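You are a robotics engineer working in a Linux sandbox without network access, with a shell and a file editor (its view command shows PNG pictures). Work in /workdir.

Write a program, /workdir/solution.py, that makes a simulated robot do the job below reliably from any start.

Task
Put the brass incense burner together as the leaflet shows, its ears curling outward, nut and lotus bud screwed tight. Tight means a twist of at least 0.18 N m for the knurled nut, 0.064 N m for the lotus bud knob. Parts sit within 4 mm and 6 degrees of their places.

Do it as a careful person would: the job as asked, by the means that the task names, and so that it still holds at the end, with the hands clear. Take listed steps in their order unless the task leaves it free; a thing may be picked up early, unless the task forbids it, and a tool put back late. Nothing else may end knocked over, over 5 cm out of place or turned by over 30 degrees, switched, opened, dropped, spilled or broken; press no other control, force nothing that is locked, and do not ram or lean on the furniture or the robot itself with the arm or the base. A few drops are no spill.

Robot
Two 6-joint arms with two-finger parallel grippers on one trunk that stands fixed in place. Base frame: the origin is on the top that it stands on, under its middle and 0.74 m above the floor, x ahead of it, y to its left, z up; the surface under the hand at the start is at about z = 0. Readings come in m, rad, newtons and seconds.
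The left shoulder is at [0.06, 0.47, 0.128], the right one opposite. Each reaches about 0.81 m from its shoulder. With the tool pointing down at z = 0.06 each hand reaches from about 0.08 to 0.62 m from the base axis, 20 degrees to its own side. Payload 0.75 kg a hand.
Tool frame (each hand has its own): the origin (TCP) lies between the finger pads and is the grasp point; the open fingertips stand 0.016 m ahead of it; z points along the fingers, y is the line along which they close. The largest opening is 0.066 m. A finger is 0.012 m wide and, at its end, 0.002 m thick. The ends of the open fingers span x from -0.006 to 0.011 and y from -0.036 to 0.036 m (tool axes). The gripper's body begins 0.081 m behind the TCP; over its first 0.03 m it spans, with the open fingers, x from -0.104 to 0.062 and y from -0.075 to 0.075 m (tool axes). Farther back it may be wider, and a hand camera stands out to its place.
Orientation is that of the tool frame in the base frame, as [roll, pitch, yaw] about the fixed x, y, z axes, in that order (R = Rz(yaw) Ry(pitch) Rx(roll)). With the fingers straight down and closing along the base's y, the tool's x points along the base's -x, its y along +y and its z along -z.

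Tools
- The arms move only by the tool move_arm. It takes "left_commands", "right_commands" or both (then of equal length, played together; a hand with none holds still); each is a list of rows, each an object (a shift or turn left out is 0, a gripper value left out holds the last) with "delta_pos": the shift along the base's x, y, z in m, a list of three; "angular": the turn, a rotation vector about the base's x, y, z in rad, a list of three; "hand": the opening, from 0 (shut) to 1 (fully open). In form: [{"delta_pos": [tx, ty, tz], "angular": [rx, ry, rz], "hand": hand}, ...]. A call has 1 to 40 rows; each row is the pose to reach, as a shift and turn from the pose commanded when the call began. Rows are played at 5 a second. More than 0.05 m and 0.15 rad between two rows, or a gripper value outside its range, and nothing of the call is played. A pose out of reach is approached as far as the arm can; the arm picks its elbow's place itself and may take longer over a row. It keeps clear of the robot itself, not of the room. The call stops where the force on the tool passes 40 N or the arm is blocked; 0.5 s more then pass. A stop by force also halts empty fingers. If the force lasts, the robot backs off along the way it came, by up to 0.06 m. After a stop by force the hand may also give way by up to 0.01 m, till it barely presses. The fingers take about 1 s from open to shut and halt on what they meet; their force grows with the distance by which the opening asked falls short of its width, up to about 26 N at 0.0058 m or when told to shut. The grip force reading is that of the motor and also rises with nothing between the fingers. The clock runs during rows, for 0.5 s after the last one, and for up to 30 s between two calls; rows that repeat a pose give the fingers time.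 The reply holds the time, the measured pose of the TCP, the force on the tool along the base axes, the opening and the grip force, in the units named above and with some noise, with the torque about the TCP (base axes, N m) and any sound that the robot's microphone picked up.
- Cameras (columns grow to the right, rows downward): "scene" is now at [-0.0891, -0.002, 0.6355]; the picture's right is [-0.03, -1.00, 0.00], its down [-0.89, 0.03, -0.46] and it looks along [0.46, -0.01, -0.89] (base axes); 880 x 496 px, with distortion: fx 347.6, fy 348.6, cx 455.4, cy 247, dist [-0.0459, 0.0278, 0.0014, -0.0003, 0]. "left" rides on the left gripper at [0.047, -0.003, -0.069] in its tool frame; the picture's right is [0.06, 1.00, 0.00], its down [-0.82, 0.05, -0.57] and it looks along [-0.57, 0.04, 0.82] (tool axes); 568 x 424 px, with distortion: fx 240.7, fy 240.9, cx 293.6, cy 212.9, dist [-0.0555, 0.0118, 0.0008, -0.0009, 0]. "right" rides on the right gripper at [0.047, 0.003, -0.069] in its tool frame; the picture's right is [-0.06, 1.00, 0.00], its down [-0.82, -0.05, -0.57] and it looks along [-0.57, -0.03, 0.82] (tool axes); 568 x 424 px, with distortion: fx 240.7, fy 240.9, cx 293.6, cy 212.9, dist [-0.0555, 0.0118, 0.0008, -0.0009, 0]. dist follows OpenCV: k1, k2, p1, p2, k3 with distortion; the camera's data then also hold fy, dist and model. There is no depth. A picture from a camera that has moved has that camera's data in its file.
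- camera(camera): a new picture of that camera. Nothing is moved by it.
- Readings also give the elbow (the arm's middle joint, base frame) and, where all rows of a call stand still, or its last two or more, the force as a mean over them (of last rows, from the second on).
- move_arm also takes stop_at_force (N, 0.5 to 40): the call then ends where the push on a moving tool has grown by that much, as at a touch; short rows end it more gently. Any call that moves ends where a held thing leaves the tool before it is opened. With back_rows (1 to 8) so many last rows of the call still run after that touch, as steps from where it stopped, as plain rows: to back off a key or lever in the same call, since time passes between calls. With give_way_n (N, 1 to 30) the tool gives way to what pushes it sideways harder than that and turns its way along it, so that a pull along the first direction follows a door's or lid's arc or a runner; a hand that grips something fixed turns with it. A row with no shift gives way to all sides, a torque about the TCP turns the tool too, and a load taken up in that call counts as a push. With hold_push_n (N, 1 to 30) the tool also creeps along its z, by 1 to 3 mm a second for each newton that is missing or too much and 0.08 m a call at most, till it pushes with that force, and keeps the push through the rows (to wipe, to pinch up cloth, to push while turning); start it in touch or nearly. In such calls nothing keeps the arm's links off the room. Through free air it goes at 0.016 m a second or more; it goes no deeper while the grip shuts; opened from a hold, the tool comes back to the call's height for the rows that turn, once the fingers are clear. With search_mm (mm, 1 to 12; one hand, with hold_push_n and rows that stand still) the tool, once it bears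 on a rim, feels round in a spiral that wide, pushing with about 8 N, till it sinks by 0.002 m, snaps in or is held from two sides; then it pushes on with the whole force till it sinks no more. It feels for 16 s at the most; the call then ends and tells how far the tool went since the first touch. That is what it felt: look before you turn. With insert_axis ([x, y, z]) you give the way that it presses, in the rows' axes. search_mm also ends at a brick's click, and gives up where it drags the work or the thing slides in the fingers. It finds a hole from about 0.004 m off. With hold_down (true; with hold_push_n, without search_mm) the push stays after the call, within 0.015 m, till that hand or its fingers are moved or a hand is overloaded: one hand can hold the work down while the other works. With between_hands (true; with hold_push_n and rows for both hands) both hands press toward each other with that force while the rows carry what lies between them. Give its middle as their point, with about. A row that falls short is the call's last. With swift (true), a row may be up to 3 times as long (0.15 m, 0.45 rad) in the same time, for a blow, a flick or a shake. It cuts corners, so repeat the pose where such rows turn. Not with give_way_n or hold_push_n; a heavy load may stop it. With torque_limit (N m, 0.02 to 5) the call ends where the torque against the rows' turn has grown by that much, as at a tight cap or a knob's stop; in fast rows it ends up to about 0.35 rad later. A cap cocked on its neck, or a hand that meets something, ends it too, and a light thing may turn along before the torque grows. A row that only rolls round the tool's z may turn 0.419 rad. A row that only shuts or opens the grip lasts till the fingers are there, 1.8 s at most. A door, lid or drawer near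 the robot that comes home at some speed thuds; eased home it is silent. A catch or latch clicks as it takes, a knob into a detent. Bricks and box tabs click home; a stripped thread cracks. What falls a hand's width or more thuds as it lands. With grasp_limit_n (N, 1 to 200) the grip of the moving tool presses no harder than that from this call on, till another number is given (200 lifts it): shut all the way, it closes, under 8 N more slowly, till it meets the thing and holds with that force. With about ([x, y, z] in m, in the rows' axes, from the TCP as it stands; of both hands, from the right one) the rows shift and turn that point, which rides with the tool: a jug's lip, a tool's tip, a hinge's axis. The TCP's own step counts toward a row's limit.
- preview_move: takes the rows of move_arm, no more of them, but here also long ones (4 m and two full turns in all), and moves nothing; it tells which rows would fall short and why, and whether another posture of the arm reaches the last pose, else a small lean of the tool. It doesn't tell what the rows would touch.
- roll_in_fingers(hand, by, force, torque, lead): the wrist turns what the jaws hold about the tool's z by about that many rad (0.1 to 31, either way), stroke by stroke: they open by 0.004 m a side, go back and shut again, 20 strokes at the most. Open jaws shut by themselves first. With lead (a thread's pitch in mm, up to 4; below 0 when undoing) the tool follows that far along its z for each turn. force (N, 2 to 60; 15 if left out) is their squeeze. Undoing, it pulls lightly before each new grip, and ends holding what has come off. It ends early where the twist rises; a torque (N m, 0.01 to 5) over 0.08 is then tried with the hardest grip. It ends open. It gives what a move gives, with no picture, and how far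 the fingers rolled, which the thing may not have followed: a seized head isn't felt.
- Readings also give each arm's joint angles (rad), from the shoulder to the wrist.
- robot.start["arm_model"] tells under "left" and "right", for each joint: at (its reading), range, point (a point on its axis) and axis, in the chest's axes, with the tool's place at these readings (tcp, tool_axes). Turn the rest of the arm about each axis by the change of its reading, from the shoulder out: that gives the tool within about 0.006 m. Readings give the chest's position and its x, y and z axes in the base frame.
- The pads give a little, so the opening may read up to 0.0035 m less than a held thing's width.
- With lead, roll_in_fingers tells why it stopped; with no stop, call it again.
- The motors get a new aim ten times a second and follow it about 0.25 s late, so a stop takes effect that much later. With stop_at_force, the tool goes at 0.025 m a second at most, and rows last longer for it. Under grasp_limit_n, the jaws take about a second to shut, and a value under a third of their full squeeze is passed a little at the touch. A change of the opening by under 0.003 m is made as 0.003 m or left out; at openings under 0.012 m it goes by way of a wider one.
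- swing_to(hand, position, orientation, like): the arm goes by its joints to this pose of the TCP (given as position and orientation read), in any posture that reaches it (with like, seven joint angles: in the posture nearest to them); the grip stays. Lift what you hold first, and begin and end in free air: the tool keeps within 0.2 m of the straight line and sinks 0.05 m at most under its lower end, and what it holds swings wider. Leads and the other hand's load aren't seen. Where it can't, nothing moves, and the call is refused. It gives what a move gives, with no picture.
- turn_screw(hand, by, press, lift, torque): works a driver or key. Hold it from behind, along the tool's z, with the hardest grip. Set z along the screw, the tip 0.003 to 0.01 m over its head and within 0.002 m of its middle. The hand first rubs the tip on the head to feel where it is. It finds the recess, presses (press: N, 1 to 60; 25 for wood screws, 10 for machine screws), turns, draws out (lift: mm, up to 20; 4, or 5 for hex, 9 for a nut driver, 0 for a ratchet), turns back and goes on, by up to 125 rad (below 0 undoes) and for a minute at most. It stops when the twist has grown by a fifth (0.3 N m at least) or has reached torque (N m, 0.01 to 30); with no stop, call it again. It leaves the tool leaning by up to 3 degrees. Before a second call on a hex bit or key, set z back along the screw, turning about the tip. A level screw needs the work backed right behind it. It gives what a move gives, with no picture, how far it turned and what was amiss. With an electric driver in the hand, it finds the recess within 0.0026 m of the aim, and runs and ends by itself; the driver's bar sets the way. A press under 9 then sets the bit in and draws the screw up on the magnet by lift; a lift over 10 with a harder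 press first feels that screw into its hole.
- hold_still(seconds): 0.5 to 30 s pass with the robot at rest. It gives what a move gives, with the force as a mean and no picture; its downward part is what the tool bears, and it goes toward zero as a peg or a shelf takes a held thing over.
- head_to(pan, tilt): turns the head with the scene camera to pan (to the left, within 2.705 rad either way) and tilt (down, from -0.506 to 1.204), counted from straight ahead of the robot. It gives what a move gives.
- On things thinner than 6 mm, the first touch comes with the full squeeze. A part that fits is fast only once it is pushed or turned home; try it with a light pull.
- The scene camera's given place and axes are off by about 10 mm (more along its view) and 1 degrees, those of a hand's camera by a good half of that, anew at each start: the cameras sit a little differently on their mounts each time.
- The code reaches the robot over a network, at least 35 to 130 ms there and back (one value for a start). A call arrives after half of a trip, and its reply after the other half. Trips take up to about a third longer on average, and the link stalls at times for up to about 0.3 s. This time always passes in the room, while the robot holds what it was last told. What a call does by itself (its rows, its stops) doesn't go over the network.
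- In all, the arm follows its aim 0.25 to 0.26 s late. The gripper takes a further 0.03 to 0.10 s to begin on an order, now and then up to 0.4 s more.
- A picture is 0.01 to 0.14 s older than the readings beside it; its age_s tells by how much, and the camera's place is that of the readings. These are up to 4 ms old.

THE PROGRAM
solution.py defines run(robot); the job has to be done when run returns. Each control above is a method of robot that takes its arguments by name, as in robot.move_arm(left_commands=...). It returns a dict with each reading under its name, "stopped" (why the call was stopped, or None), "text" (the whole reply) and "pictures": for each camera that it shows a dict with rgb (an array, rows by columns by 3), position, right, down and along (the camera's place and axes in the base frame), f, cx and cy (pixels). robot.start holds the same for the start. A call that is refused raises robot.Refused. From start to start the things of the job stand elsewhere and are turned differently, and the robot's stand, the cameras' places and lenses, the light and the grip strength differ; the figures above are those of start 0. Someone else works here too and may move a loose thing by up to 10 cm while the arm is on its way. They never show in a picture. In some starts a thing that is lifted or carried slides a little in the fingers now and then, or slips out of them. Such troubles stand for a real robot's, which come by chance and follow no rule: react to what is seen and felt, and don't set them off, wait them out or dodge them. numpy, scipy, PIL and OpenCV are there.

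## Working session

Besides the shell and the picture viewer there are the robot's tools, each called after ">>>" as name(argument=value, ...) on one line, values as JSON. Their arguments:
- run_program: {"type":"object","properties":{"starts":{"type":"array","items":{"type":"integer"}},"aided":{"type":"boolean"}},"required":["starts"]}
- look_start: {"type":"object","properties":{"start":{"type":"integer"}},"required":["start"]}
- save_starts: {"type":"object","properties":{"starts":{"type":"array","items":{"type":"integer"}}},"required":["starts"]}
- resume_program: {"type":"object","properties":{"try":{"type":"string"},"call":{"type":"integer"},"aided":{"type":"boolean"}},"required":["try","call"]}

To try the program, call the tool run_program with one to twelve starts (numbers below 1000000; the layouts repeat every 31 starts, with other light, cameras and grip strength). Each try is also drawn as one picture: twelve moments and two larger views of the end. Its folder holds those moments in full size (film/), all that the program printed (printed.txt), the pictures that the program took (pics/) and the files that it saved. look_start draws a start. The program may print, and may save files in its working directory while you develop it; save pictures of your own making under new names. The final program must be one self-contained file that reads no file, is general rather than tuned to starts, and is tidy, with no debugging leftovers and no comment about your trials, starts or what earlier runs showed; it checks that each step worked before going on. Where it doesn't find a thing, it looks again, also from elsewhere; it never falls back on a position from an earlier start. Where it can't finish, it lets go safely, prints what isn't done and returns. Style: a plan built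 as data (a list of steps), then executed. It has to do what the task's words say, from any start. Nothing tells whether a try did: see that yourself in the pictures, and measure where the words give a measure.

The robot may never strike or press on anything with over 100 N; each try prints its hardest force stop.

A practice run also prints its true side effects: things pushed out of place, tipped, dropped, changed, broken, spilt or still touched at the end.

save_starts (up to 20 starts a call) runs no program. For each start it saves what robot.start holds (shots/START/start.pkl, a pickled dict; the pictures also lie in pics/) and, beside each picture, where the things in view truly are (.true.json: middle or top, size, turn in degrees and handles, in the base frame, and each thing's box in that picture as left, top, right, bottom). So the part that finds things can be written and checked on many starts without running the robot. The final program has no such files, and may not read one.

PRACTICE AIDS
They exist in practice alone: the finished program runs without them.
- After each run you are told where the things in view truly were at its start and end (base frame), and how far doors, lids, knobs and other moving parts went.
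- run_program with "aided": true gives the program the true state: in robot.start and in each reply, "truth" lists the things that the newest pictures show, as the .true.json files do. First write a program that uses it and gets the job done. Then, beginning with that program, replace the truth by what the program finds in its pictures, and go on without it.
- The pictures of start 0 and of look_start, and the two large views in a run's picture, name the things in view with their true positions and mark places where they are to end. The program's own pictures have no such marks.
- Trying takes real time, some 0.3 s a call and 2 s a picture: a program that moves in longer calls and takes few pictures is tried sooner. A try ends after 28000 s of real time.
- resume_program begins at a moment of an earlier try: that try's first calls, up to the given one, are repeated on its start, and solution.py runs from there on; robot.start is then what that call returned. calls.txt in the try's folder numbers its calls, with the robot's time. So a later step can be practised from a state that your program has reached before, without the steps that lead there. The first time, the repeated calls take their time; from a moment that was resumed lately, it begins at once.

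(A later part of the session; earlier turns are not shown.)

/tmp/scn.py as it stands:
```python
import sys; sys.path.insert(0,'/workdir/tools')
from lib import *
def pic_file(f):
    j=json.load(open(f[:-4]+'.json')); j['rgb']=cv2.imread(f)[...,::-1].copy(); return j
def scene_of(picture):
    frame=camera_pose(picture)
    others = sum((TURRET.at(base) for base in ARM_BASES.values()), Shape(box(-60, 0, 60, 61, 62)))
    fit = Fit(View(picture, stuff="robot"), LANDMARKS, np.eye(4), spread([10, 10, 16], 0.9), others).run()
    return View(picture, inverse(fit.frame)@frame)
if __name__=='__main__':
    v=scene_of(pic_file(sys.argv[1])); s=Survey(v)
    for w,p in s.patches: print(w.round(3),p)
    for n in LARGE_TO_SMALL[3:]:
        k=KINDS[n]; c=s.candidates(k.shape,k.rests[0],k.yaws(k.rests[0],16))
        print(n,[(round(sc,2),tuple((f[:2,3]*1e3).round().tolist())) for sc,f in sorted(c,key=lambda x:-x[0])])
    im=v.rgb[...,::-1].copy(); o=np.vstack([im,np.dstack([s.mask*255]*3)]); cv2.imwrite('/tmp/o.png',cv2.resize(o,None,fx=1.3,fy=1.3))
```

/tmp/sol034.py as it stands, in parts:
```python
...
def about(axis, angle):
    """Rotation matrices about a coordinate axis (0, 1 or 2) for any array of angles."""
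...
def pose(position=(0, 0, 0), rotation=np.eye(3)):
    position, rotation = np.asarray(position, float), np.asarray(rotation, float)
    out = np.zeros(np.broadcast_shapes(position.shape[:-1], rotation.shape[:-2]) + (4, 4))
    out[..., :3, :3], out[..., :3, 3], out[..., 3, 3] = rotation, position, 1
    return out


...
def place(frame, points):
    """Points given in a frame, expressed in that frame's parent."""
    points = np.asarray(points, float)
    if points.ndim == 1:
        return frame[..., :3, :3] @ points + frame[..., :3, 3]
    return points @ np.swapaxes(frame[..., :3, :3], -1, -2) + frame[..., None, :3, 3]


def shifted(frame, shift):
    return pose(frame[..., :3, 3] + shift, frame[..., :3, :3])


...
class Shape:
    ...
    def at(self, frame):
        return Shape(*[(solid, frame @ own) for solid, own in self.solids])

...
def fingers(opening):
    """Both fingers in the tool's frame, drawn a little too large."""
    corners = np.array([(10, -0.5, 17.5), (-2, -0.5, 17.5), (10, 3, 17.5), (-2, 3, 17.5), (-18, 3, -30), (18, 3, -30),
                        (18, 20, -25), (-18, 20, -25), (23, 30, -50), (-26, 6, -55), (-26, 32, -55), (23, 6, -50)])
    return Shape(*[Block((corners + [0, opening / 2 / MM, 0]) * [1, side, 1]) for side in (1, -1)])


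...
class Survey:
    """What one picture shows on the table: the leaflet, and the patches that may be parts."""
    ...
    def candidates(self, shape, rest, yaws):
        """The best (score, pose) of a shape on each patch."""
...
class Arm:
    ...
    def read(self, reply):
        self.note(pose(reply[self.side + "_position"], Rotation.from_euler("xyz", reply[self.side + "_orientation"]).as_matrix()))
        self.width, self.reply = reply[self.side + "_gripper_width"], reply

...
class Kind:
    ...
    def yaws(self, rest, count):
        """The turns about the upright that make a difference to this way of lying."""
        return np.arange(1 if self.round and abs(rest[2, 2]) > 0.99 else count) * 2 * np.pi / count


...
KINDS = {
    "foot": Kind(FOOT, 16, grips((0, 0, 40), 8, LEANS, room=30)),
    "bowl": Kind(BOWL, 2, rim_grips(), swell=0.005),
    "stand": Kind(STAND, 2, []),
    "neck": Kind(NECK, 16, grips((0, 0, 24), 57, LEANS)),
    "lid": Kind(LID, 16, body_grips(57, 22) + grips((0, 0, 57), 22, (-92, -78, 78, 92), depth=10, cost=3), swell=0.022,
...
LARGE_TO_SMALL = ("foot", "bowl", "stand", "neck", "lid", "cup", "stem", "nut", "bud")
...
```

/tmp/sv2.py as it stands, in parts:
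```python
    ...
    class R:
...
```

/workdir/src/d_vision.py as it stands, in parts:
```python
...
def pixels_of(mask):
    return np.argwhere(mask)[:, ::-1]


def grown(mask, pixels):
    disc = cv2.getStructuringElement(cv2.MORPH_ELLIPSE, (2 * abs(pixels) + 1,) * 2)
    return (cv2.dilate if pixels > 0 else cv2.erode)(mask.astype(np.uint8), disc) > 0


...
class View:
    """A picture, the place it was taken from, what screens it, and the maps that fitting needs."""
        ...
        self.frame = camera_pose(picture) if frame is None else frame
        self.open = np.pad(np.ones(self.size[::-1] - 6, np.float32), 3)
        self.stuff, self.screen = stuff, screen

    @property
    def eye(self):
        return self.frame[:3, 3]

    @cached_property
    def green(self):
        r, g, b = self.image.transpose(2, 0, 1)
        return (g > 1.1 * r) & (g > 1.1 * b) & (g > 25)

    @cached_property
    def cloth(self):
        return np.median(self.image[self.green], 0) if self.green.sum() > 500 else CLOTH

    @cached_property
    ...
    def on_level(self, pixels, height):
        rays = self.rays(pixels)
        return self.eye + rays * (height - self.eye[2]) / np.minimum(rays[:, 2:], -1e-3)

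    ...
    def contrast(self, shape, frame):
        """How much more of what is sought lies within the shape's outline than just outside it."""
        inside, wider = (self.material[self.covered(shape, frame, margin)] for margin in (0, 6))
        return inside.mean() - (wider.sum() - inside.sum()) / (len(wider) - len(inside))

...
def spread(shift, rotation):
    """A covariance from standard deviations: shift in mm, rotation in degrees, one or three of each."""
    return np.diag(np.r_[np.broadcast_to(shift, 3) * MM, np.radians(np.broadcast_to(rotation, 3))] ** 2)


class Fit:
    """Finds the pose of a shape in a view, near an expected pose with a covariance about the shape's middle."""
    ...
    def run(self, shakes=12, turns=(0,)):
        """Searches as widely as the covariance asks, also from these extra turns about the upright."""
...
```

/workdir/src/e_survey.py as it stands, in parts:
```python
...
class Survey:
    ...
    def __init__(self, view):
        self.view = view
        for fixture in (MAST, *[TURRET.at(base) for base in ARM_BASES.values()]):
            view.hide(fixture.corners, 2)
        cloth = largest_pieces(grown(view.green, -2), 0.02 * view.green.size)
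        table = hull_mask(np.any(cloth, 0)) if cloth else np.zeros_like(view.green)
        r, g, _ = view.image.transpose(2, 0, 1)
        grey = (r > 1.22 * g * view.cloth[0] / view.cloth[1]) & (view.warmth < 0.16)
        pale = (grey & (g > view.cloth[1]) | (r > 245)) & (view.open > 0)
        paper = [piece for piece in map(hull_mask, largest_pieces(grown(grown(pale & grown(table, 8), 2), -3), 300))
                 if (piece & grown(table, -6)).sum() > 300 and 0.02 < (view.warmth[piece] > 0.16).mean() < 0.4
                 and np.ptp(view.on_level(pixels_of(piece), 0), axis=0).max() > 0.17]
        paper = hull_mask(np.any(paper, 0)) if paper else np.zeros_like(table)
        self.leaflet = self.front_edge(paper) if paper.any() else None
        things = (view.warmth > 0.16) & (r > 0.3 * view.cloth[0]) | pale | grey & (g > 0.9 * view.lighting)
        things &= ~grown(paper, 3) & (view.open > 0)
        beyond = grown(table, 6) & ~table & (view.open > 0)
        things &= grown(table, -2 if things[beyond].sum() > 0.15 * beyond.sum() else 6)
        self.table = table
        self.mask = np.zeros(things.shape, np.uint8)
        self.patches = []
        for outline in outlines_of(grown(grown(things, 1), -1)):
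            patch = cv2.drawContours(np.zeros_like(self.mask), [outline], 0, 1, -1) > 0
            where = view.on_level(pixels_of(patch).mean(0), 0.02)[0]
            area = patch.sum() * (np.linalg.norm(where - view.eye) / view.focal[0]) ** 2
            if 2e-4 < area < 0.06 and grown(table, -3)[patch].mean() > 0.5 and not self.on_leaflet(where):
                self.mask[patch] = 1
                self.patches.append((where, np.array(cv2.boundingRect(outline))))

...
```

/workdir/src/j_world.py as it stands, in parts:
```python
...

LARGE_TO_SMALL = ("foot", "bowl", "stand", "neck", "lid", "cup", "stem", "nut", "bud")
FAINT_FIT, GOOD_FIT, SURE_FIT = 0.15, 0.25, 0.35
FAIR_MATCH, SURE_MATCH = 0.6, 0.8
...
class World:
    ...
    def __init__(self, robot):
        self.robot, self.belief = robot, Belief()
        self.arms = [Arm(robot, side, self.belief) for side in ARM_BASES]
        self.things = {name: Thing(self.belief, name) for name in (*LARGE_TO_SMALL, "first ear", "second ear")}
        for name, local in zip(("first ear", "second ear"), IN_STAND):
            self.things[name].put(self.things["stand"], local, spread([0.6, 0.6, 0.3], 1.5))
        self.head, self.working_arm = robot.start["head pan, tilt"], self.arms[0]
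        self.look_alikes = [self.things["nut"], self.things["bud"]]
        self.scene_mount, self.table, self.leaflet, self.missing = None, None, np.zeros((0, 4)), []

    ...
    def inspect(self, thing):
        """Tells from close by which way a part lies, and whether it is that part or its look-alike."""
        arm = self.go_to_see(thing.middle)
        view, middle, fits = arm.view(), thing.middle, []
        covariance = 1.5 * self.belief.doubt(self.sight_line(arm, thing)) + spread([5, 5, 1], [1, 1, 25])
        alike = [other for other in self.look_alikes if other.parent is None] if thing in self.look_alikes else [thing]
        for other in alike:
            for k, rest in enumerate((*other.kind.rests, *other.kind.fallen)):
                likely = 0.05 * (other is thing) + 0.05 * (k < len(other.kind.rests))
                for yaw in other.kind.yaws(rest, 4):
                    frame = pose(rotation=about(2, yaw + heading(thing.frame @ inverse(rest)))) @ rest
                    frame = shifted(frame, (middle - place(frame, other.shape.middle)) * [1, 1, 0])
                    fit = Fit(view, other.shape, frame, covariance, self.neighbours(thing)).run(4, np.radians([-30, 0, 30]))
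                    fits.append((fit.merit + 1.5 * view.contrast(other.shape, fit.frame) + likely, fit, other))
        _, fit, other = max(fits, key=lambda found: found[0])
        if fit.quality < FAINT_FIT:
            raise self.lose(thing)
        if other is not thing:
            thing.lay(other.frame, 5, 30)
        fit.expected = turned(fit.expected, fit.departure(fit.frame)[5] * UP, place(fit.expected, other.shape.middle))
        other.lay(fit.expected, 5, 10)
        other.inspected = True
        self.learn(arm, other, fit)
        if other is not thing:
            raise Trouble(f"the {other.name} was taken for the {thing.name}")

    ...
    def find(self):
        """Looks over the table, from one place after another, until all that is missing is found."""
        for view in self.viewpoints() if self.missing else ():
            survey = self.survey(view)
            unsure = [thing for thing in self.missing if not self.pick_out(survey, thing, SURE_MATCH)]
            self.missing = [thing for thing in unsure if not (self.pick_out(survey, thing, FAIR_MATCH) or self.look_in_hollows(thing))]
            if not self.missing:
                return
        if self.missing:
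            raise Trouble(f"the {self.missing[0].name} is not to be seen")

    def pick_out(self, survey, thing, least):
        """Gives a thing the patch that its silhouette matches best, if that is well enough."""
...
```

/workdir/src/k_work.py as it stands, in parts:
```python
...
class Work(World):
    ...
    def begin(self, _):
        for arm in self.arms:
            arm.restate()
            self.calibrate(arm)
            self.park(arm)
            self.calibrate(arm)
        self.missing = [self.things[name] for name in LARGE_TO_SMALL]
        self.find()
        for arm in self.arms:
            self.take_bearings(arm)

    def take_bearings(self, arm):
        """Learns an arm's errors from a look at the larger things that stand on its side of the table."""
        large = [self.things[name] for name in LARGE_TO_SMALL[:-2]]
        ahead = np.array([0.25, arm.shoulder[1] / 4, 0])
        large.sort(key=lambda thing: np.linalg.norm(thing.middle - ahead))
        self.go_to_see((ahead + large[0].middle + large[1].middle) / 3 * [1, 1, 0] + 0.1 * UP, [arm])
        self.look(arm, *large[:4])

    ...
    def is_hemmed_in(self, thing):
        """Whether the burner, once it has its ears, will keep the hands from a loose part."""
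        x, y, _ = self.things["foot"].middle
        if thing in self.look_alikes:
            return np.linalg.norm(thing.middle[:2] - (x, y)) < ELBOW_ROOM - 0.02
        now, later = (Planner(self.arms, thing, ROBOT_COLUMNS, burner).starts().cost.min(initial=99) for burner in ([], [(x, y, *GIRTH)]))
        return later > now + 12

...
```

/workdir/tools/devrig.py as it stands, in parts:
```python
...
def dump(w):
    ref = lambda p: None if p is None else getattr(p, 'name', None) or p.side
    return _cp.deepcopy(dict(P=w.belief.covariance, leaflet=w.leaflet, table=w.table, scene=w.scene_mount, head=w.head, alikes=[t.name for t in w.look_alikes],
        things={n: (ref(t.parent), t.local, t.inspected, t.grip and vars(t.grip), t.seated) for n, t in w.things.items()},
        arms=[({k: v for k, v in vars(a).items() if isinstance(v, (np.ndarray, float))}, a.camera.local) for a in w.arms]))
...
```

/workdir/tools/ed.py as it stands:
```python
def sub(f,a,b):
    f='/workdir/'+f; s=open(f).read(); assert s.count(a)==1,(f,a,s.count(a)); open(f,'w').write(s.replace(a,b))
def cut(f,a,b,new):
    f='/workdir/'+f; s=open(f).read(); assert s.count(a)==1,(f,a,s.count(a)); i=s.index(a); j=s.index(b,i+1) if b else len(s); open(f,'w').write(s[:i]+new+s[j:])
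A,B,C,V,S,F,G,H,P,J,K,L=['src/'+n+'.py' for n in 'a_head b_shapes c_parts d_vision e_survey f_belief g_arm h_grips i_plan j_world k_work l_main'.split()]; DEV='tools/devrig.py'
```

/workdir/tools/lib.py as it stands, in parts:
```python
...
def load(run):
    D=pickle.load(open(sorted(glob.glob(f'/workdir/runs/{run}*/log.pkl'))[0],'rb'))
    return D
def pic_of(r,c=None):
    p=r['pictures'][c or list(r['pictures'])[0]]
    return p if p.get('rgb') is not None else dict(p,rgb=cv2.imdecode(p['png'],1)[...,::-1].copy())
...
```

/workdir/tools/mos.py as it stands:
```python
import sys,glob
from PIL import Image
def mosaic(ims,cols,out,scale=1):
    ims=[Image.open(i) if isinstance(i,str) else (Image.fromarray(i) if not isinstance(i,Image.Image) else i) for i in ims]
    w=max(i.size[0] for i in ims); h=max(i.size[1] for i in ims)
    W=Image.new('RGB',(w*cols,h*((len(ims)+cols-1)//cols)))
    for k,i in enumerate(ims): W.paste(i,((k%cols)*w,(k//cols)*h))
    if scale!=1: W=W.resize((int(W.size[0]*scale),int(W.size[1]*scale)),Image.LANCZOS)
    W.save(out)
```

```bash
cd /workdir/tools; python - <<'E'
from ed import *
sub(J,'''            unsure = [thing for thing in self.missing if not self.pick_out(survey, thing, SURE_MATCH)]
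''','''            unsure = [thing for thing in self.missing if thing.name in SMALL or not self.pick_out(survey, thing, SURE_MATCH)]
''')
sub(J,'''LARGE_TO_SMALL = ("foot", "bowl", "stand", "neck", "lid", "cup", "stem", "nut", "bud")
''','''LARGE, SMALL = ("foot", "bowl", "stand", "neck", "lid", "cup", "stem"), ("nut", "bud")
LOOK_ALIKES = (("nut", "bud"), ("cup", "stem"))
''')
sub(J,'for name in (*LARGE_TO_SMALL, "first ear", "second ear")','for name in (*LARGE, *SMALL, "first ear", "second ear")')
sub(J,'''        self.look_alikes = [self.things["nut"], self.things["bud"]]
''','')
sub(J,'''        alike = [other for other in self.look_alikes if other.parent is None] if thing in self.look_alikes else [thing]
        for other in alike:
''','''        alike = [self.things[name] for pair in LOOK_ALIKES if thing.name in pair for name in pair]
        for other in [other for other in alike if other.parent is None] or [thing]:
''')
sub(K,'[self.things[name] for name in LARGE_TO_SMALL]','[self.things[name] for name in LARGE + SMALL]')
sub(K,'LARGE_TO_SMALL[:-2]','LARGE')
sub(K,'if thing in self.look_alikes:','if thing.name in SMALL:')
sub(DEV," alikes=[t.name for t in w.look_alikes],","")
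E
cd ..; grep -n "LARGE_TO_SMALL\|look_alikes" src/* tools/*.py /tmp/t[3-7].py | cut -c1-140; echo "LARGE_TO_SMALL=LARGE+SMALL" >> tools/lib.py
cat > /tmp/insp2.py <<'E'
import sys,re; sys.path.insert(0,'/workdir/tools'); sys.path.insert(0,'/tmp')
from lib import *
from scn import pic_file
from multiprocessing import Pool
def judge(view,mid,cov):
    res={}
    for kn in ('cup','stem'):
        kind=KINDS[kn]
        for k,rest in enumerate((*kind.rests,*kind.fallen)):
            best=(-9,0)
            for yaw in kind.yaws(rest,4):
                fr=pose(rotation=about(2,yaw+0.4))@rest; fr=shifted(fr,(mid-place(fr,kind.shape.middle))*[1,1,0])
                f=Fit(view,kind.shape,fr,cov).run(4,np.radians([-30,0,30]))
                best=max(best,(f.merit+1.5*view.contrast(kind.shape,f.frame)+.05*(k==0),f.quality))
            res[kn+str(k)]=best
    return ' '.join('%s %.2f(q%.2f)'%(k,*v) for k,v in res.items())+'  -> '+max(res,key=res.get)
def job(d):
    D=pickle.load(open(d+'/log.pkl','rb')); out=[]; done=set()
    for n in D['notes']:
        if n['name'] in ('cup','stem') and not n['held'] and n['frame'][2,3]<.01 and n['q']>.25 and n['name'] not in done and np.linalg.norm(n['cam'][:3,3]-n['frame'][:3,3])<.19:
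            done.add(n['name']); r=D['log'][n['call']][2]
            view=View(pic_of(r),n['cam'],screen=fingers(n['width']).at(n['tool']))
            out.append('%s %s d %.2f '%(d[-12:],n['name'],np.linalg.norm(n['cam'][:3,3]-n['frame'][:3,3]))+judge(view,n['frame'][:3,3]+[.003,.002,0],spread([7,7,4],[1.5,1.5,25])))
    return out
if __name__=='__main__':
    for f in sorted(glob.glob('/workdir/runs/034_start191/pics/*_right.png'))[4:22]:
        v=View(pic_file(f)); s=(v.image[...,0]>1.25*v.image[...,1])&(v.image[...,0]>90); 
        if s.sum()<50: continue
        mid=v.on_level(np.median(pixels_of(s),0),0.036)[0]
        print(f[-13:],mid,'d %.2f'%np.linalg.norm(mid-v.eye),judge(v,mid,spread([9,9,9],[2,2,25])),flush=True)
    ds=sorted(glob.glob('/workdir/runs/03[13]_*'))
    with Pool(2) as p:
        for o in p.imap(job,[d for d in ds if glob.glob(d+'/log.pkl')]):
            for l in o: print(l,flush=True)
E
time timeout 560 python /tmp/insp2.py
```

```text
tools/insp.py:9:for other in w.look_alikes:
tools/plansim.py:14:    w.missing=[w.things[n] for n in LARGE_TO_SMALL]
tools/plansim.py:17:    for n in LARGE_TO_SMALL: w.things[n].lay(true_pose(P[n]),1,1)
tools/surveytest.py:11:    try: w.find([w.things[n] for n in LARGE_TO_SMALL])
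tools/surveytest.py:14:    for n in LARGE_TO_SMALL:
021_right.png [ 0.28 -0.38  0.04] d 0.16 cup0 0.67(q0.15) cup1 0.62(q0.14) stem0 0.57(q0.11) stem1 0.64(q0.16)  -> cup0
034_right.png [ 0.32 -0.56  0.04] d 0.12 cup0 1.07(q0.76) cup1 0.32(q0.17) stem0 0.60(q0.29) stem1 0.38(q0.26)  -> cup0
048_right.png [ 0.32 -0.59  0.04] d 0.14 cup0 1.07(q0.87) cup1 0.23(q0.14) stem0 0.59(q0.41) stem1 -0.02(q0.15)  -> cup0
062_right.png [ 0.33 -0.58  0.04] d 0.14 cup0 1.17(q0.88) cup1 0.21(q0.14) stem0 0.72(q0.45) stem1 -0.12(q0.13)  -> cup0
065_right.png [ 0.32 -0.56  0.04] d 0.12 cup0 1.07(q0.75) cup1 0.32(q0.16) stem0 0.65(q0.32) stem1 0.39(q0.27)  -> cup0
079_right.png [ 0.32 -0.59  0.04] d 0.14 cup0 1.32(q0.88) cup1 0.18(q0.13) stem0 0.73(q0.35) stem1 0.36(q0.15)  -> cup0
082_right.png [ 0.35 -0.56  0.04] d 0.15 cup0 1.05(q0.80) cup1 0.22(q0.11) stem0 0.69(q0.48) stem1 0.18(q0.26)  -> cup0
095_right.png [ 0.32 -0.59  0.04] d 0.14 cup0 1.09(q0.86) cup1 0.23(q0.13) stem0 0.62(q0.44) stem1 0.09(q0.13)  -> cup0
097_right.png [ 0.33 -0.52  0.04] d 0.14 cup0 1.00(q0.76) cup1 0.20(q0.11) stem0 0.02(q0.25) stem1 -0.00(q0.18)  -> cup0
100_right.png [ 0.32 -0.55  0.04] d 0.11 cup0 1.08(q0.75) cup1 0.28(q0.22) stem0 0.05(q0.20) stem1 0.05(q0.16)  -> cup0
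113_right.png [ 0.32 -0.6   0.04] d 0.15 cup0 1.10(q0.84) cup1 0.21(q0.13) stem0 0.14(q0.28) stem1 0.06(q0.14)  -> cup0
115_right.png [ 0.32 -0.56  0.04] d 0.13 cup0 1.07(q0.77) cup1 0.30(q0.16) stem0 0.64(q0.34) stem1 0.32(q0.25)  -> cup0
129_right.png [ 0.32 -0.6   0.04] d 0.15 cup0 1.06(q0.84) cup1 0.22(q0.13) stem0 -0.21(q0.24) stem1 0.02(q0.10)  -> cup0
131_right.png [ 0.32 -0.55  0.04] d 0.13 cup0 1.05(q0.75) cup1 0.27(q0.15) stem0 -0.02(q0.27) stem1 0.32(q0.27)  -> cup0
133_right.png [ 0.33 -0.55  0.04] d 0.12 cup0 1.11(q0.77) cup1 0.15(q0.14) stem0 0.12(q0.21) stem1 0.39(q0.26)  -> cup0
147_right.png [ 0.32 -0.6   0.04] d 0.15 cup0 1.07(q0.86) cup1 0.23(q0.14) stem0 0.65(q0.48) stem1 0.05(q0.09)  -> cup0
149_right.png [ 0.32 -0.55  0.04] d 0.13 cup0 1.01(q0.74) cup1 0.30(q0.16) stem0 0.61(q0.35) stem1 0.31(q0.23)  -> cup0
151_right.png [ 0.32 -0.55  0.04] d 0.11 cup0 1.04(q0.77) cup1 0.28(q0.15) stem0 0.60(q0.33) stem1 0.37(q0.23)  -> cup0
031_start110 stem d 0.16 cup0 1.17(q0.12) cup1 1.13(q0.10) stem0 1.94(q0.59) stem1 1.35(q0.27)  -> stem0
031_start110 cup d 0.17 cup0 1.32(q0.68) cup1 0.82(q0.26) stem0 0.07(q0.10) stem1 0.40(q0.21)  -> cup0
031_start111 stem d 0.15 cup0 1.35(q0.16) cup1 1.24(q0.16) stem0 1.86(q0.47) stem1 1.58(q0.26)  -> stem0
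031_start111 cup d 0.17 cup0 1.88(q0.78) cup1 1.29(q0.27) stem0 0.93(q0.20) stem1 0.99(q0.22)  -> cup0
031_start112 stem d 0.15 cup0 1.18(q0.08) cup1 0.97(q0.07) stem0 1.93(q0.56) stem1 1.43(q0.20)  -> stem0
031_start112 cup d 0.16 cup0 1.32(q0.81) cup1 0.45(q0.16) stem0 0.25(q0.18) stem1 0.11(q0.19)  -> cup0
031_start113 stem d 0.14 cup0 1.28(q0.14) cup1 1.13(q0.10) stem0 1.88(q0.53) stem1 1.28(q0.26)  -> stem0
031_start114 stem d 0.15 cup0 1.26(q0.15) cup1 1.10(q0.13) stem0 1.92(q0.54) stem1 1.57(q0.27)  -> stem0
031_start114 cup d 0.17 cup0 1.07(q0.78) cup1 0.20(q0.17) stem0 -0.11(q0.16) stem1 0.20(q0.18)  -> cup0
031_start115 stem d 0.16 cup0 1.11(q0.10) cup1 0.86(q0.08) stem0 1.78(q0.49) stem1 1.43(q0.22)  -> stem0
031_start115 cup d 0.18 cup0 1.09(q0.79) cup1 0.18(q0.18) stem0 -0.05(q0.13) stem1 -0.00(q0.19)  -> cup0
031_start116 stem d 0.16 cup0 1.07(q0.09) cup1 1.15(q0.12) stem0 1.88(q0.54) stem1 1.36(q0.22)  -> stem0
031_start116 cup d 0.18 cup0 1.49(q0.71) cup1 0.68(q0.18) stem0 0.63(q0.15) stem1 0.63(q0.17)  -> cup0
031_start117 stem d 0.13 cup0 1.30(q0.15) cup1 1.17(q0.12) stem0 1.87(q0.53) stem1 1.31(q0.25)  -> stem0
031_start117 cup d 0.16 cup0 1.24(q0.82) cup1 0.21(q0.17) stem0 0.20(q0.19) stem1 0.05(q0.12)  -> cup0
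031_start118 stem d 0.17 cup0 1.09(q0.09) cup1 1.12(q0.08) stem0 1.92(q0.57) stem1 1.44(q0.20)  -> stem0
031_start118 cup d 0.18 cup0 1.12(q0.75) cup1 0.28(q0.15) stem0 -0.04(q0.19) stem1 0.08(q0.18)  -> cup0
031_start119 stem d 0.16 cup0 1.29(q0.15) cup1 1.08(q0.09) stem0 1.97(q0.57) stem1 1.34(q0.28)  -> stem0
031_start119 cup d 0.19 cup0 1.09(q0.85) cup1 0.19(q0.12) stem0 -0.09(q0.20) stem1 0.12(q0.17)  -> cup0
031_start120 stem d 0.16 cup0 0.94(q0.08) cup1 1.00(q0.11) stem0 1.83(q0.54) stem1 1.33(q0.17)  -> stem0
031_start137 stem d 0.15 cup0 1.10(q0.11) cup1 1.08(q0.10) stem0 1.90(q0.52) stem1 1.48(q0.22)  -> stem0
031_start137 cup d 0.16 cup0 1.26(q0.77) cup1 0.42(q0.16) stem0 0.14(q0.15) stem1 0.16(q0.20)  -> cup0
033_start143 stem d 0.16 cup0 1.08(q0.11) cup1 1.03(q0.10) stem0 1.94(q0.59) stem1 1.46(q0.21)  -> stem0
033_start143 cup d 0.18 cup0 1.43(q0.75) cup1 0.74(q0.21) stem0 0.41(q0.15) stem1 0.38(q0.17)  -> cup0
033_start148 stem d 0.16 cup0 1.16(q0.11) cup1 1.12(q0.10) stem0 1.93(q0.55) stem1 1.29(q0.27)  -> stem0
033_start148 cup d 0.18 cup0 1.18(q0.75) cup1 0.42(q0.19) stem0 0.10(q0.17) stem1 0.05(q0.18)  -> cup0
033_start151 stem d 0.15 cup0 1.12(q0.05) cup1 1.11(q0.10) stem0 1.84(q0.48) stem1 1.19(q0.20)  -> stem0
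033_start151 cup d 0.16 cup0 1.13(q0.78) cup1 0.14(q0.15) stem0 0.08(q0.20) stem1 -0.00(q0.19)  -> cup0
033_start153 stem d 0.15 cup0 1.15(q0.12) cup1 1.14(q0.11) stem0 1.92(q0.56) stem1 1.43(q0.22)  -> stem0
033_start153 cup d 0.17 cup0 1.06(q0.81) cup1 0.18(q0.16) stem0 -0.01(q0.18) stem1 0.14(q0.19)  -> cup0
033_start154 stem d 0.14 cup0 1.00(q0.08) cup1 1.10(q0.07) stem0 1.77(q0.45) stem1 1.19(q0.14)  -> stem0
033_start154 cup d 0.16 cup0 1.00(q0.74) cup1 -0.04(q0.13) stem0 -0.04(q0.17) stem1 -0.09(q0.16)  -> cup0
033_start156 stem d 0.15 cup0 1.00(q0.11) cup1 1.08(q0.10) stem0 1.82(q0.49) stem1 1.21(q0.22)  -> stem0
033_start156 cup d 0.17 cup0 1.05(q0.79) cup1 0.01(q0.13) stem0 0.07(q0.21) stem1 -0.04(q0.10)  -> cup0
033_start160 stem d 0.16 cup0 1.11(q0.12) cup1 1.08(q0.09) stem0 1.84(q0.52) stem1 1.25(q0.23)  -> stem0
033_start160 cup d 0.17 cup0 1.12(q0.81) cup1 0.21(q0.21) stem0 -0.16(q0.15) stem1 0.07(q0.19)  -> cup0
033_start165 stem d 0.15 cup0 0.98(q0.10) cup1 0.86(q0.09) stem0 1.76(q0.46) stem1 1.33(q0.18)  -> stem0
033_start165 cup d 0.17 cup0 1.08(q0.82) cup1 0.22(q0.18) stem0 -0.04(q0.16) stem1 0.08(q0.17)  -> cup0
033_start167 stem d 0.16 cup0 1.22(q0.13) cup1 0.96(q0.08) stem0 1.86(q0.53) stem1 1.25(q0.24)  -> stem0
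033_start167 cup d 0.17 cup0 1.06(q0.76) cup1 0.19(q0.17) stem0 -0.04(q0.14) stem1 0.10(q0.17)  -> cup0
033_start171 stem d 0.16 cup0 1.16(q0.14) cup1 1.09(q0.09) stem0 1.89(q0.55) stem1 1.50(q0.23)  -> stem0
033_start171 cup d 0.18 cup0 1.07(q0.84) cup1 0.17(q0.08) stem0 -0.08(q0.18) stem1 0.05(q0.18)  -> cup0
real	0m48.703s
user	1m10.066s
sys	0m1.447s
```

```bash
cd /workdir; cat > /tmp/sv3.py <<'E'
import sys; sys.path.insert(0,'/workdir/tools'); sys.path.insert(0,'/tmp')
from lib import *
from scn import pic_file,scene_of
from multiprocessing import Pool
OLD={}; exec(open('/tmp/sol034.py').read(),OLD)
def job(d):
    fs=[f for f in sorted(glob.glob(d+'/pics/*_scene.png')) if '000_' not in f]
    if not fs: return (0,d,None)
    pic=pic_file(fs[0]); v=scene_of(pic); a=OLD['Survey'](OLD['View'](pic,v.frame)); b=Survey(v)
    im=pic['rgb'][...,::-1].copy(); im[(b.mask>0)&(a.mask==0)]=(255,0,255); im[(b.mask==0)&(a.mask>0)]=(255,255,0)
    return (int(b.mask.sum())-int(a.mask.sum()),'%s patches %d -> %d'%(d[-12:],len(a.patches),len(b.patches)),im)
if __name__=='__main__':
    ds=sorted(sum((glob.glob('/workdir/runs/%s*'%a) for a in sys.argv[1:]),[]))
    with Pool(2) as p: R=p.map(job,ds)
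    R.sort(key=lambda r:-abs(r[0]))
    for r in R[:14]: print(r[:2])
    print([r[1] for r in R if r[2] is not None and r[1].split()[-1]!=r[1].split()[-3]])
    cv2.imwrite('/tmp/o.png',np.vstack([np.hstack([r[2] for r in R[i:i+2]]) for i in (0,2)]))
E
time python /tmp/sv3.py 034 033 032 031 028 026 027; timeout 400 python /tmp/sv2.py 034 032 | grep -o "^0.._start[0-9]*\|\[(.*" | tr '\n' ' '
```

```text
(3020, '028_start105 patches 12 -> 14')
(2771, '033_start171 patches 9 -> 16')
(1965, '/026_start39 patches 10 -> 14')
(882, '032_start148 patches 9 -> 12')
(849, '033_start148 patches 9 -> 12')
(812, '031_start111 patches 9 -> 12')
(803, '031_start112 patches 9 -> 13')
(796, '032_start141 patches 9 -> 10')
(707, '028_start107 patches 9 -> 11')
(698, '028_start108 patches 9 -> 11')
(623, '031_start117 patches 10 -> 12')
(596, '032_start142 patches 9 -> 10')
(469, '034_start191 patches 11 -> 11')
(430, '031_start110 patches 9 -> 11')
['028_start105 patches 12 -> 14', '033_start171 patches 9 -> 16', '/026_start39 patches 10 -> 14', '032_start148 patches 9 -> 12', '033_start148 patches 9 -> 12', '031_start111 patches 9 -> 12', '031_start112 patches 9 -> 13', '032_start141 patches 9 -> 10', '028_start107 patches 9 -> 11', '028_start108 patches 9 -> 11', '031_start117 patches 10 -> 12', '032_start142 patches 9 -> 10', '031_start110 patches 9 -> 11', '032_start143 patches 9 -> 12', '033_start143 patches 9 -> 12', '034_start190 patches 10 -> 11', '031_start119 patches 10 -> 13', '034_start184 patches 9 -> 12', '/027_start81 patches 9 -> 12', '032_start145 patches 10 -> 14', '032_start147 patches 9 -> 13', '/026_start55 patches 9 -> 11', '/026_start35 patches 9 -> 10', '/027_start79 patches 9 -> 11', '033_start147 patches 9 -> 12', '034_start181 patches 9 -> 10', '/026_start38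 patches 9 -> 10', '033_start152 patches 9 -> 10', '/026_start43 patches 9 -> 10']
032_start140 032_start141 032_start142 032_start143 032_start144 032_start145 032_start146 032_start147 032_start148 032_start149 032_start150 032_start151 034_start180 034_start181 034_start182 034_start183 034_start184 [('bud', array([0.34, 0.15]), array([0.35, 0.15]))] 034_start185 034_start186 [('bud', array([0.41, 0.13]), array([0.42, 0.13]))] 034_start187 034_start188 034_start189 034_start190 [('bud', array([ 0.3, -0.3]), array([ 0.3, -0.3]))] 034_start191 [('cup', array([0.11, 0.01]), array([ 0.29, -0.48])), ('stem', array([ 0.29, -0.47]), array([0.11, 0.01]))] 
real	0m23.023s
user	0m38.138s
sys	0m3.625s
```

View /tmp/o.png

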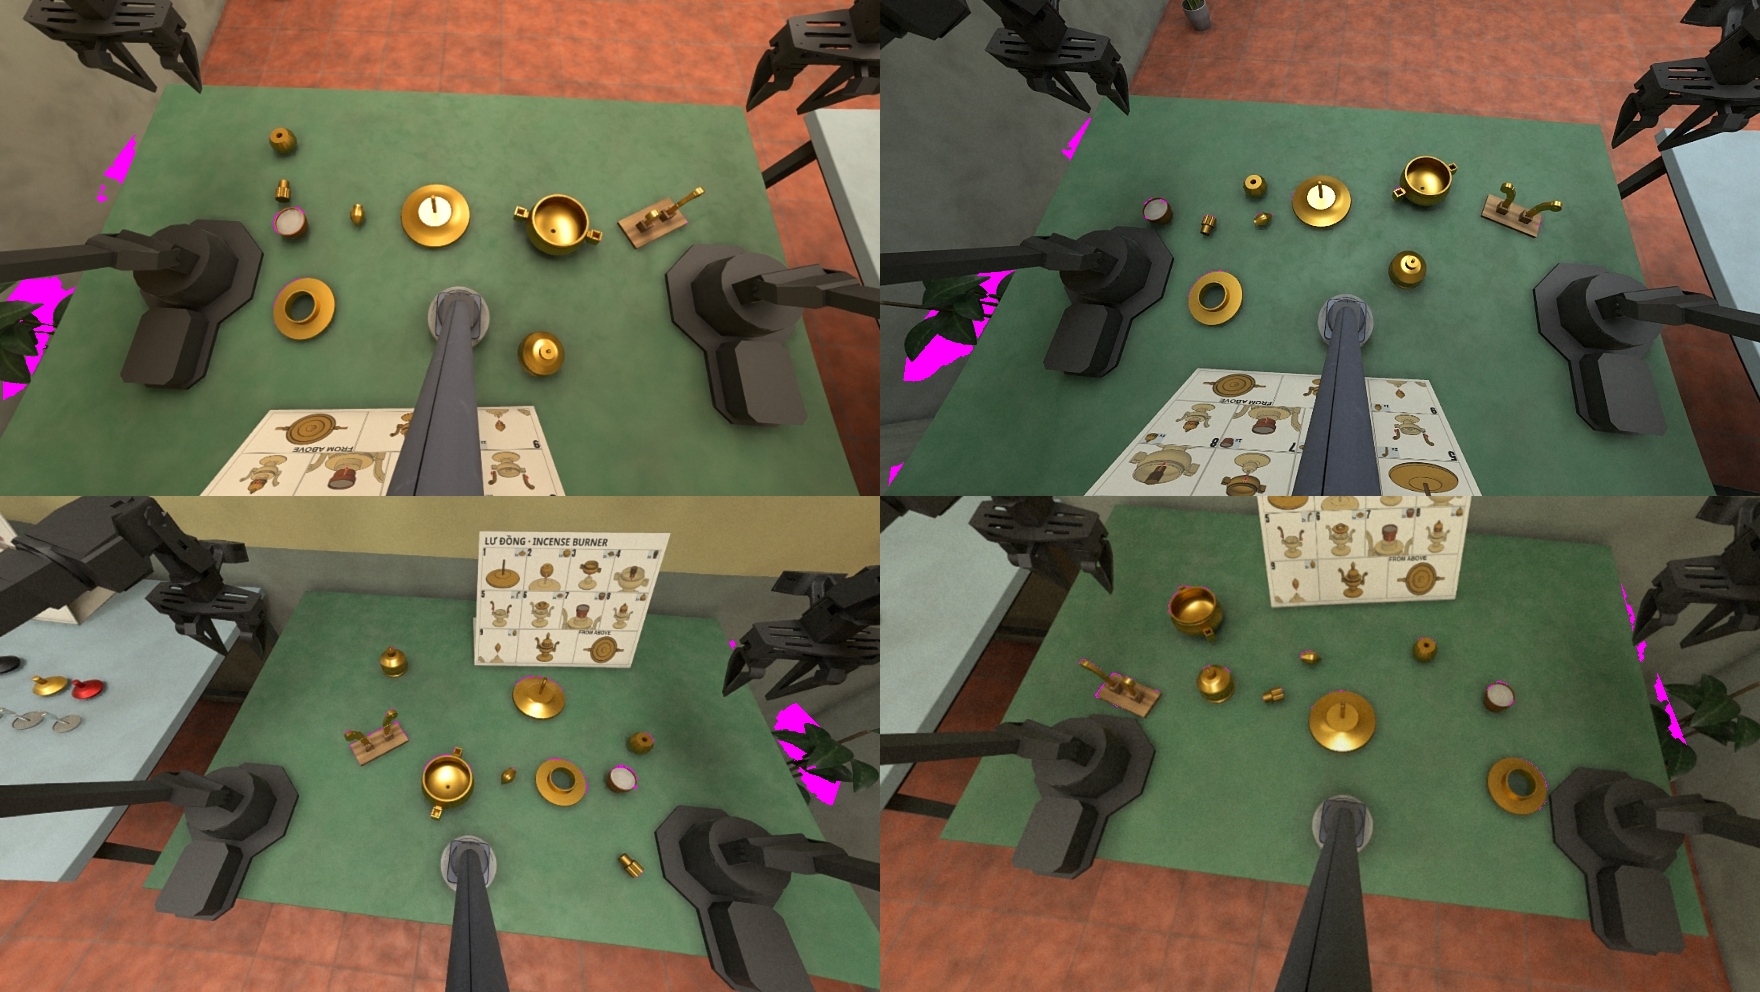

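```bash
cd /workdir/tools; python - <<'E'
from ed import *
sub(S,'''        things = (view.warmth > 0.16) & (r > 0.3 * view.cloth[0]) | pale | grey & (g > 0.9 * view.lighting)
        things &= ~grown(paper, 3) & (view.open > 0)
''','''        metal = (view.warmth > 0.16) & (r > 0.3 * view.cloth[0])
        ash = grey & (g > 0.9 * view.lighting) & grown(metal, 6)
        things = (metal | ash | pale) & ~grown(paper, 3) & (view.open > 0)
''')
E
cd ..; python /tmp/sv3.py 034 033 032 031 028 026 027; timeout 500 python /tmp/sv2.py 034 032 031 028 | cut -c1-12,58-230 | awk '{print}' | sed 's/array//g'
```

```text
(501, '028_start108 patches 9 -> 10')
(465, '028_start105 patches 12 -> 11')
(465, '034_start191 patches 11 -> 11')
(450, '032_start141 patches 9 -> 10')
(395, '031_start112 patches 9 -> 10')
(379, '033_start148 patches 9 -> 10')
(377, '032_start148 patches 9 -> 10')
(361, '/026_start39 patches 10 -> 11')
(358, '034_start190 patches 10 -> 11')
(356, '031_start117 patches 10 -> 10')
(348, '/026_start35 patches 9 -> 10')
(347, '032_start142 patches 9 -> 10')
(328, '032_start143 patches 9 -> 10')
(328, '033_start143 patches 9 -> 10')
['028_start108 patches 9 -> 10', '028_start105 patches 12 -> 11', '032_start141 patches 9 -> 10', '031_start112 patches 9 -> 10', '033_start148 patches 9 -> 10', '032_start148 patches 9 -> 10', '/026_start39 patches 10 -> 11', '034_start190 patches 10 -> 11', '/026_start35 patches 9 -> 10', '032_start142 patches 9 -> 10', '032_start143 patches 9 -> 10', '033_start143 patches 9 -> 10', '031_start110 patches 9 -> 10', '031_start111 patches 9 -> 10', '034_start184 patches 9 -> 11', '028_start107 patches 9 -> 10', '/027_start81 patches 9 -> 10', '/026_start55 patches 9 -> 10', '/027_start79 patches 9 -> 10', '033_start152 patches 9 -> 10', '/026_start38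 patches 9 -> 10', '033_start171 patches 9 -> 10', '032_start147 patches 9 -> 10', '033_start147 patches 9 -> 10']
028_start100d 0.91 cup 0.81 ste 0.89 nut 0.83 bud 0.86(0.81) [('bud', ([0.45, 0.18]), ([0.45, 0.19]))]
028_start101 cup 0.93(0.88) ste 0.91 nut 0.85 bud 0.82 [('bud', ([ 0.19, -0.07]), ([ 0.19, -0.07]))]
028_start102d 0.90 cup 0.93 ste 0.88 nut 0.83 bud 0.85 
028_start103 cup 0.89 ste 0.91 nut 0.81 bud 0.84 
028_start104 cup 0.94 ste 0.94 nut 0.86 bud 0.91 
028_start105 cup 0.94 ste 0.91 nut 0.82 bud 0.88 
028_start106 cup 0.94 ste 0.91 nut 0.81 bud 0.88 
028_start107 cup 0.91 ste 0.89 nut 0.82 bud 0.87 
028_start108 cup 0.93 ste 0.92 nut 0.85 bud 0.88(0.83) [('bud', ([ 0.45, -0.  ]), ([ 0.45, -0.01]))]
028_start109 cup 0.90 ste 0.92 nut 0.82 bud 0.85 
031_start110d 0.95 cup 0.92(0.90) ste 0.87 nut 0.83 bud 0.86 
031_start111 cup 0.92(0.89) ste 0.90 nut 0.81 bud 0.81 
031_start112d 0.94 cup 0.93 ste 0.87 nut 0.82 bud 0.81 [('bud', ([0.19, 0.14]), ([0.2 , 0.15]))]
031_start113d 0.95 cup 0.90(0.87) ste 0.92 nut 0.83 bud 0.88 
031_start114 cup 0.92 ste 0.90 nut 0.83 bud 0.89(0.86) 
031_start115 cup 0.92 ste 0.88 nut 0.83 bud 0.86 
031_start116 cup 0.85 ste 0.88 nut 0.80 bud 0.77 [('stand', ([ 0.23, -0.35]), ([ 0.23, -0.35]))]
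031_start117 cup 0.92 ste 0.91 nut 0.86 bud 0.90(0.87) [('bud', ([0.34, 0.11]), ([0.34, 0.1 ]))]
031_start118 cup 0.81 ste 0.89 nut 0.82 bud 0.90(0.87) 
031_start119 cup 0.91(0.75) ste 0.91 nut 0.87 bud 0.85(0.83) 
031_start120 cup 0.92(0.89) ste 0.92 nut 0.79 bud 0.83 
031_start137 cup 0.94(0.92) ste 0.90 nut 0.78 bud 0.86 
032_start140 cup 0.90 ste 0.92 nut 0.84 bud 0.88 
032_start141d 0.93 cup 0.93 ste 0.88 nut 0.82 bud 0.85 
032_start142 cup 0.83(0.81) ste 0.89 nut 0.77 bud 0.76 
032_start143d 0.92 cup 0.95 ste 0.87 nut 0.80 bud 0.80 
032_start144 cup 0.91 ste 0.91 nut 0.82 bud 0.86 
032_start145 cup 0.88(0.82) ste 0.89 nut 0.76 bud 0.86 
032_start146 cup 0.95(0.92) ste 0.90 nut 0.85 bud 0.87 
032_start147 cup 0.88(0.85) ste 0.91 nut 0.80 bud 0.82 
032_start148d 0.93 cup 0.89(0.86) ste 0.91 nut 0.87 bud 0.90(0.87) 
032_start149 cup 0.87 ste 0.90 nut 0.84 bud 0.90(0.87) 
032_start150 cup 0.85 ste 0.89 nut 0.85 bud 0.82 
032_start151 cup 0.83(0.80) ste 0.89 nut 0.74 bud 0.81 
034_start180 cup 0.93(0.90) ste 0.92 nut 0.88 bud 0.94(0.91) 
034_start181 cup 0.90 ste 0.92 nut 0.85 bud 0.82 
034_start182d 0.90 cup 0.77 ste 0.89 nut 0.71 bud 0.78 
034_start183d 0.94 cup 0.93 ste 0.94 nut 0.88 bud 0.87 
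034_start184 cup 0.88 ste 0.89 nut 0.82 bud 0.79 [('bud', ([0.34, 0.15]), ([0.35, 0.15]))]
034_start185 cup 0.94 ste 0.87 nut 0.81 bud 0.82 
034_start186 cup 0.88(0.86) ste 0.89 nut 0.84 bud 0.82(0.79) [('bud', ([0.41, 0.13]), ([0.42, 0.13]))]
034_start187 cup 0.93 ste 0.92 nut 0.81 bud 0.89 
034_start188 cup 0.93(0.89) ste 0.90 nut 0.87 bud 0.79 
034_start189 cup 0.90(0.88) ste 0.89 nut 0.87 bud 0.86 
034_start190d 0.92 cup 0.87(0.84) ste 0.90 nut 0.78(0.75) bud 0.87 [('bud', ([ 0.3, -0.3]), ([ 0.3, -0.3]))]
034_start191 cup 0.88(0.68) ste 0.87(0.61) nut 0.84 bud 0.86 [('cup', ([0.11, 0.01]), ([ 0.29, -0.48])), ('stem', ([ 0.29, -0.47]), ([0.11, 0.01]))]
```

```bash
cd /workdir; cat > /tmp/sv4.py <<'E'
import sys; sys.path.insert(0,'/workdir/tools'); sys.path.insert(0,'/tmp')
from lib import *
from scn import pic_file,scene_of
from multiprocessing import Pool
OLD={}; exec(open('/tmp/sol034.py').read(),OLD)
def job(d):
    fs=[f for f in sorted(glob.glob(d+'/pics/*_scene.png')) if '000_' not in f]
    if not fs: return ''
    pic=pic_file(fs[0]); v=scene_of(pic); a=OLD['Survey'](OLD['View'](pic,v.frame)); b=Survey(v)
    b.patches=[p for p in b.patches if min(np.linalg.norm(p[0]-q[0]) for q in a.patches)>.03]
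    if not b.patches: return ''
    out=d[-12:]+str([(p[0][:2].round(2).tolist(),p[1][2:].tolist()) for p in b.patches])
    for n in ('nut','bud','ear','stem'):
        k=KINDS[n]; out+=' %s %.2f'%(n,max([c[0] for r in k.rests for c in b.candidates(k.shape,r,k.yaws(r,16))],default=0))
    return out
if __name__=='__main__':
    ds=sorted(sum((glob.glob('/workdir/runs/%s*'%a) for a in sys.argv[1:]),[]))
    with Pool(2) as p: print('\n'.join(r for r in p.map(job,ds) if r))
E
python /tmp/sv4.py 034 033 032 031 028 026 027
```

```text
/026_start35[([0.22, -0.65], [15, 21])] nut 0.00 bud 0.00 ear 0.00 stem 0.00
/026_start38[([0.25, -0.69], [12, 8])] nut 0.00 bud 0.00 ear 0.00 stem 0.00
/026_start55[([0.26, -0.61], [18, 23])] nut 0.00 bud 0.45 ear 0.00 stem 0.00
/027_start79[([0.26, -0.61], [14, 21])] nut 0.00 bud 0.00 ear 0.00 stem 0.00
/027_start81[([0.26, -0.61], [13, 9])] nut 0.00 bud 0.00 ear 0.00 stem 0.00
028_start107[([-0.05, 0.64], [18, 29])] nut 0.00 bud 0.00 ear 0.00 stem 0.00
028_start108[([0.26, -0.6], [22, 28])] nut 0.50 bud 0.55 ear 0.45 stem 0.00
031_start110[([0.26, -0.6], [20, 26])] nut 0.48 bud 0.52 ear 0.43 stem 0.00
031_start111[([0.21, -0.57], [17, 21])] nut 0.00 bud 0.41 ear 0.00 stem 0.00
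031_start112[([0.26, -0.6], [22, 28])] nut 0.50 bud 0.56 ear 0.42 stem 0.00
032_start141[([0.26, -0.61], [25, 29])] nut 0.57 bud 0.62 ear 0.48 stem 0.00
032_start142[([0.22, -0.57], [22, 27])] nut 0.41 bud 0.47 ear 0.00 stem 0.00
032_start143[([0.25, -0.6], [20, 21])] nut 0.00 bud 0.00 ear 0.00 stem 0.00
032_start147[([-0.05, 0.68], [9, 10])] nut 0.00 bud 0.00 ear 0.00 stem 0.00
032_start148[([0.26, -0.62], [18, 26])] nut 0.47 bud 0.53 ear 0.42 stem 0.00
033_start143[([0.25, -0.6], [20, 21])] nut 0.00 bud 0.00 ear 0.00 stem 0.00
033_start147[([-0.06, 0.68], [7, 10])] nut 0.00 bud 0.00 ear 0.00 stem 0.00
033_start148[([0.26, -0.62], [18, 26])] nut 0.47 bud 0.53 ear 0.42 stem 0.00
033_start152[([0.24, -0.68], [8, 7])] nut 0.00 bud 0.00 ear 0.00 stem 0.00
033_start171[([-0.01, 0.7], [12, 14])] nut 0.00 bud 0.00 ear 0.00 stem 0.00
034_start184[([0.25, -0.61], [16, 18]), ([0.27, -0.61], [7, 7])] nut 0.00 bud 0.41 ear 0.00 stem 0.00
034_start190[([0.22, -0.65], [13, 18])] nut 0.00 bud 0.00 ear 0.00 stem 0.00
034_start191[([0.24, -0.69], [9, 11])] nut 0.00 bud 0.00 ear 0.00 stem 0.00
```

```bash
cd /workdir/tools; python - <<'E'
from ed import *
cut(V,'''    @cached_property
    def lighting(self):''','''    @cached_property
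    def tints''','')
sub(S,'ash = grey & (g > 0.9 * view.lighting) & grown(metal, 6)','shaded_ash = grey & (g > 0.75 * view.cloth[1]) & grown(metal, 6)')
sub(S,'(metal | ash | pale)','(metal | shaded_ash | pale)')
E
cd ..; python /tmp/sv4.py 034 033 032 031 028 026 027;  timeout 500 python /tmp/sv2.py 034 032 031 028 | grep -o "^0.._start[0-9]*\|cup 0[^ ]*\|\[(.*" | sed 's/array//g' | tr '\n' ' '; sed -n '/def tints/,+4p' src/d_vision.py; grep -n "cached_property" -A1 src/d_vision.py | head -20
```

```text
028_start103[([-0.15, -0.33], [253, 25])] nut 0.00 bud 0.00 ear 0.00 stem 0.00
028_start100 cup 0.81 [('foot', ([ 0.27, -0.08]), ([ 0.27, -0.07])), ('bud', ([0.45, 0.18]), ([0.45, 0.19]))] 028_start101 cup 0.94(0.88) [('bud', ([ 0.19, -0.07]), ([ 0.18, -0.07]))] 028_start102 cup 0.94 028_start103 cup 0.88 028_start104 cup 0.95 028_start105 cup 0.93 028_start106 cup 0.92(0.94) 028_start107 cup 0.92(0.89) 028_start108 cup 0.93 [('bud', ([ 0.45, -0.  ]), ([ 0.44, -0.01]))] 028_start109 cup 0.90 031_start110 cup 0.93(0.90) 031_start111 cup 0.93(0.89) 031_start112 cup 0.94(0.92) [('bud', ([0.19, 0.14]), ([0.2 , 0.15]))] 031_start113 cup 0.90(0.87) 031_start114 cup 0.94(0.91) 031_start115 cup 0.93(0.90) [('nut', ([ 0.28, -0.25]), ([ 0.28, -0.26]))] 031_start116 cup 0.93(0.84) [('bud', ([ 0.23, -0.06]), ([ 0.23, -0.06]))] 031_start117 cup 0.93(0.90) [('bud', ([0.34, 0.11]), ([0.34, 0.1 ]))] 031_start118 cup 0.81(0.79) [('stand', ([0.2 , 0.36]), ([0.2 , 0.37]))] 031_start119 cup 0.90(0.75) 031_start120 cup 0.93(0.89) 031_start137 cup 0.91 032_start140 cup 0.91(0.89) 032_start141 cup 0.94(0.91) 032_start142 cup 0.90(0.81) [('bud', ([0.29, 0.26]), ([0.3 , 0.26]))] 032_start143 cup 0.94 032_start144 cup 0.91 032_start145 cup 0.90(0.82) 032_start146 cup 0.94 032_start147 cup 0.91(0.85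) 032_start148 cup 0.92(0.86) 032_start149 cup 0.89(0.86) 032_start150 cup 0.89(0.83) 032_start151 cup 0.88(0.80) 034_start180 cup 0.94(0.90) 034_start181 cup 0.90 [('bud', ([ 0.2 , -0.07]), ([ 0.2 , -0.06]))] 034_start182 cup 0.78(0.76) [('nut', ([ 0.28, -0.35]), ([ 0.27, -0.35]))] 034_start183 cup 0.94 034_start184 cup 0.92(0.87) 034_start185 cup 0.92(0.94) 034_start186 cup 0.87 [('bud', ([0.41, 0.13]), ([0.42, 0.13]))] 034_start187 cup 0.92 034_start188 cup 0.92(0.89) [('bud', ([ 0.3 , -0.04]), ([ 0.3 , -0.04]))] 034_start189 cup 0.93(0.88) 034_start190 cup 0.92(0.84) [('bud', ([ 0.3, -0.3]), ([ 0.3, -0.3]))] 034_start191 cup 0.87(0.68) [('cup', ([0.11, 0.01]), ([ 0.29, -0.48])), ('stem', ([ 0.29, -0.47]), ([0.11, 0.01]))]     def tints(self):
        """The shares of red, green and blue, with the camera's colour cast taken out."""
        colour = self.image * (CLOTH / CLOTH[1] * self.cloth[1] / self.cloth)
        return colour.transpose(2, 0, 1) / (colour.sum(2) + 30)

39:    @cached_property
40-    def green(self):
--
44:    @cached_property
45-    def cloth(self):
--
48:    @cached_property
49-    def tints(self):
--
54:    @cached_property
55-    def warmth(self):
--
58:    @cached_property
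59-    def material(self):
--
70:    @cached_property
71-    def edge_maps(self):
```

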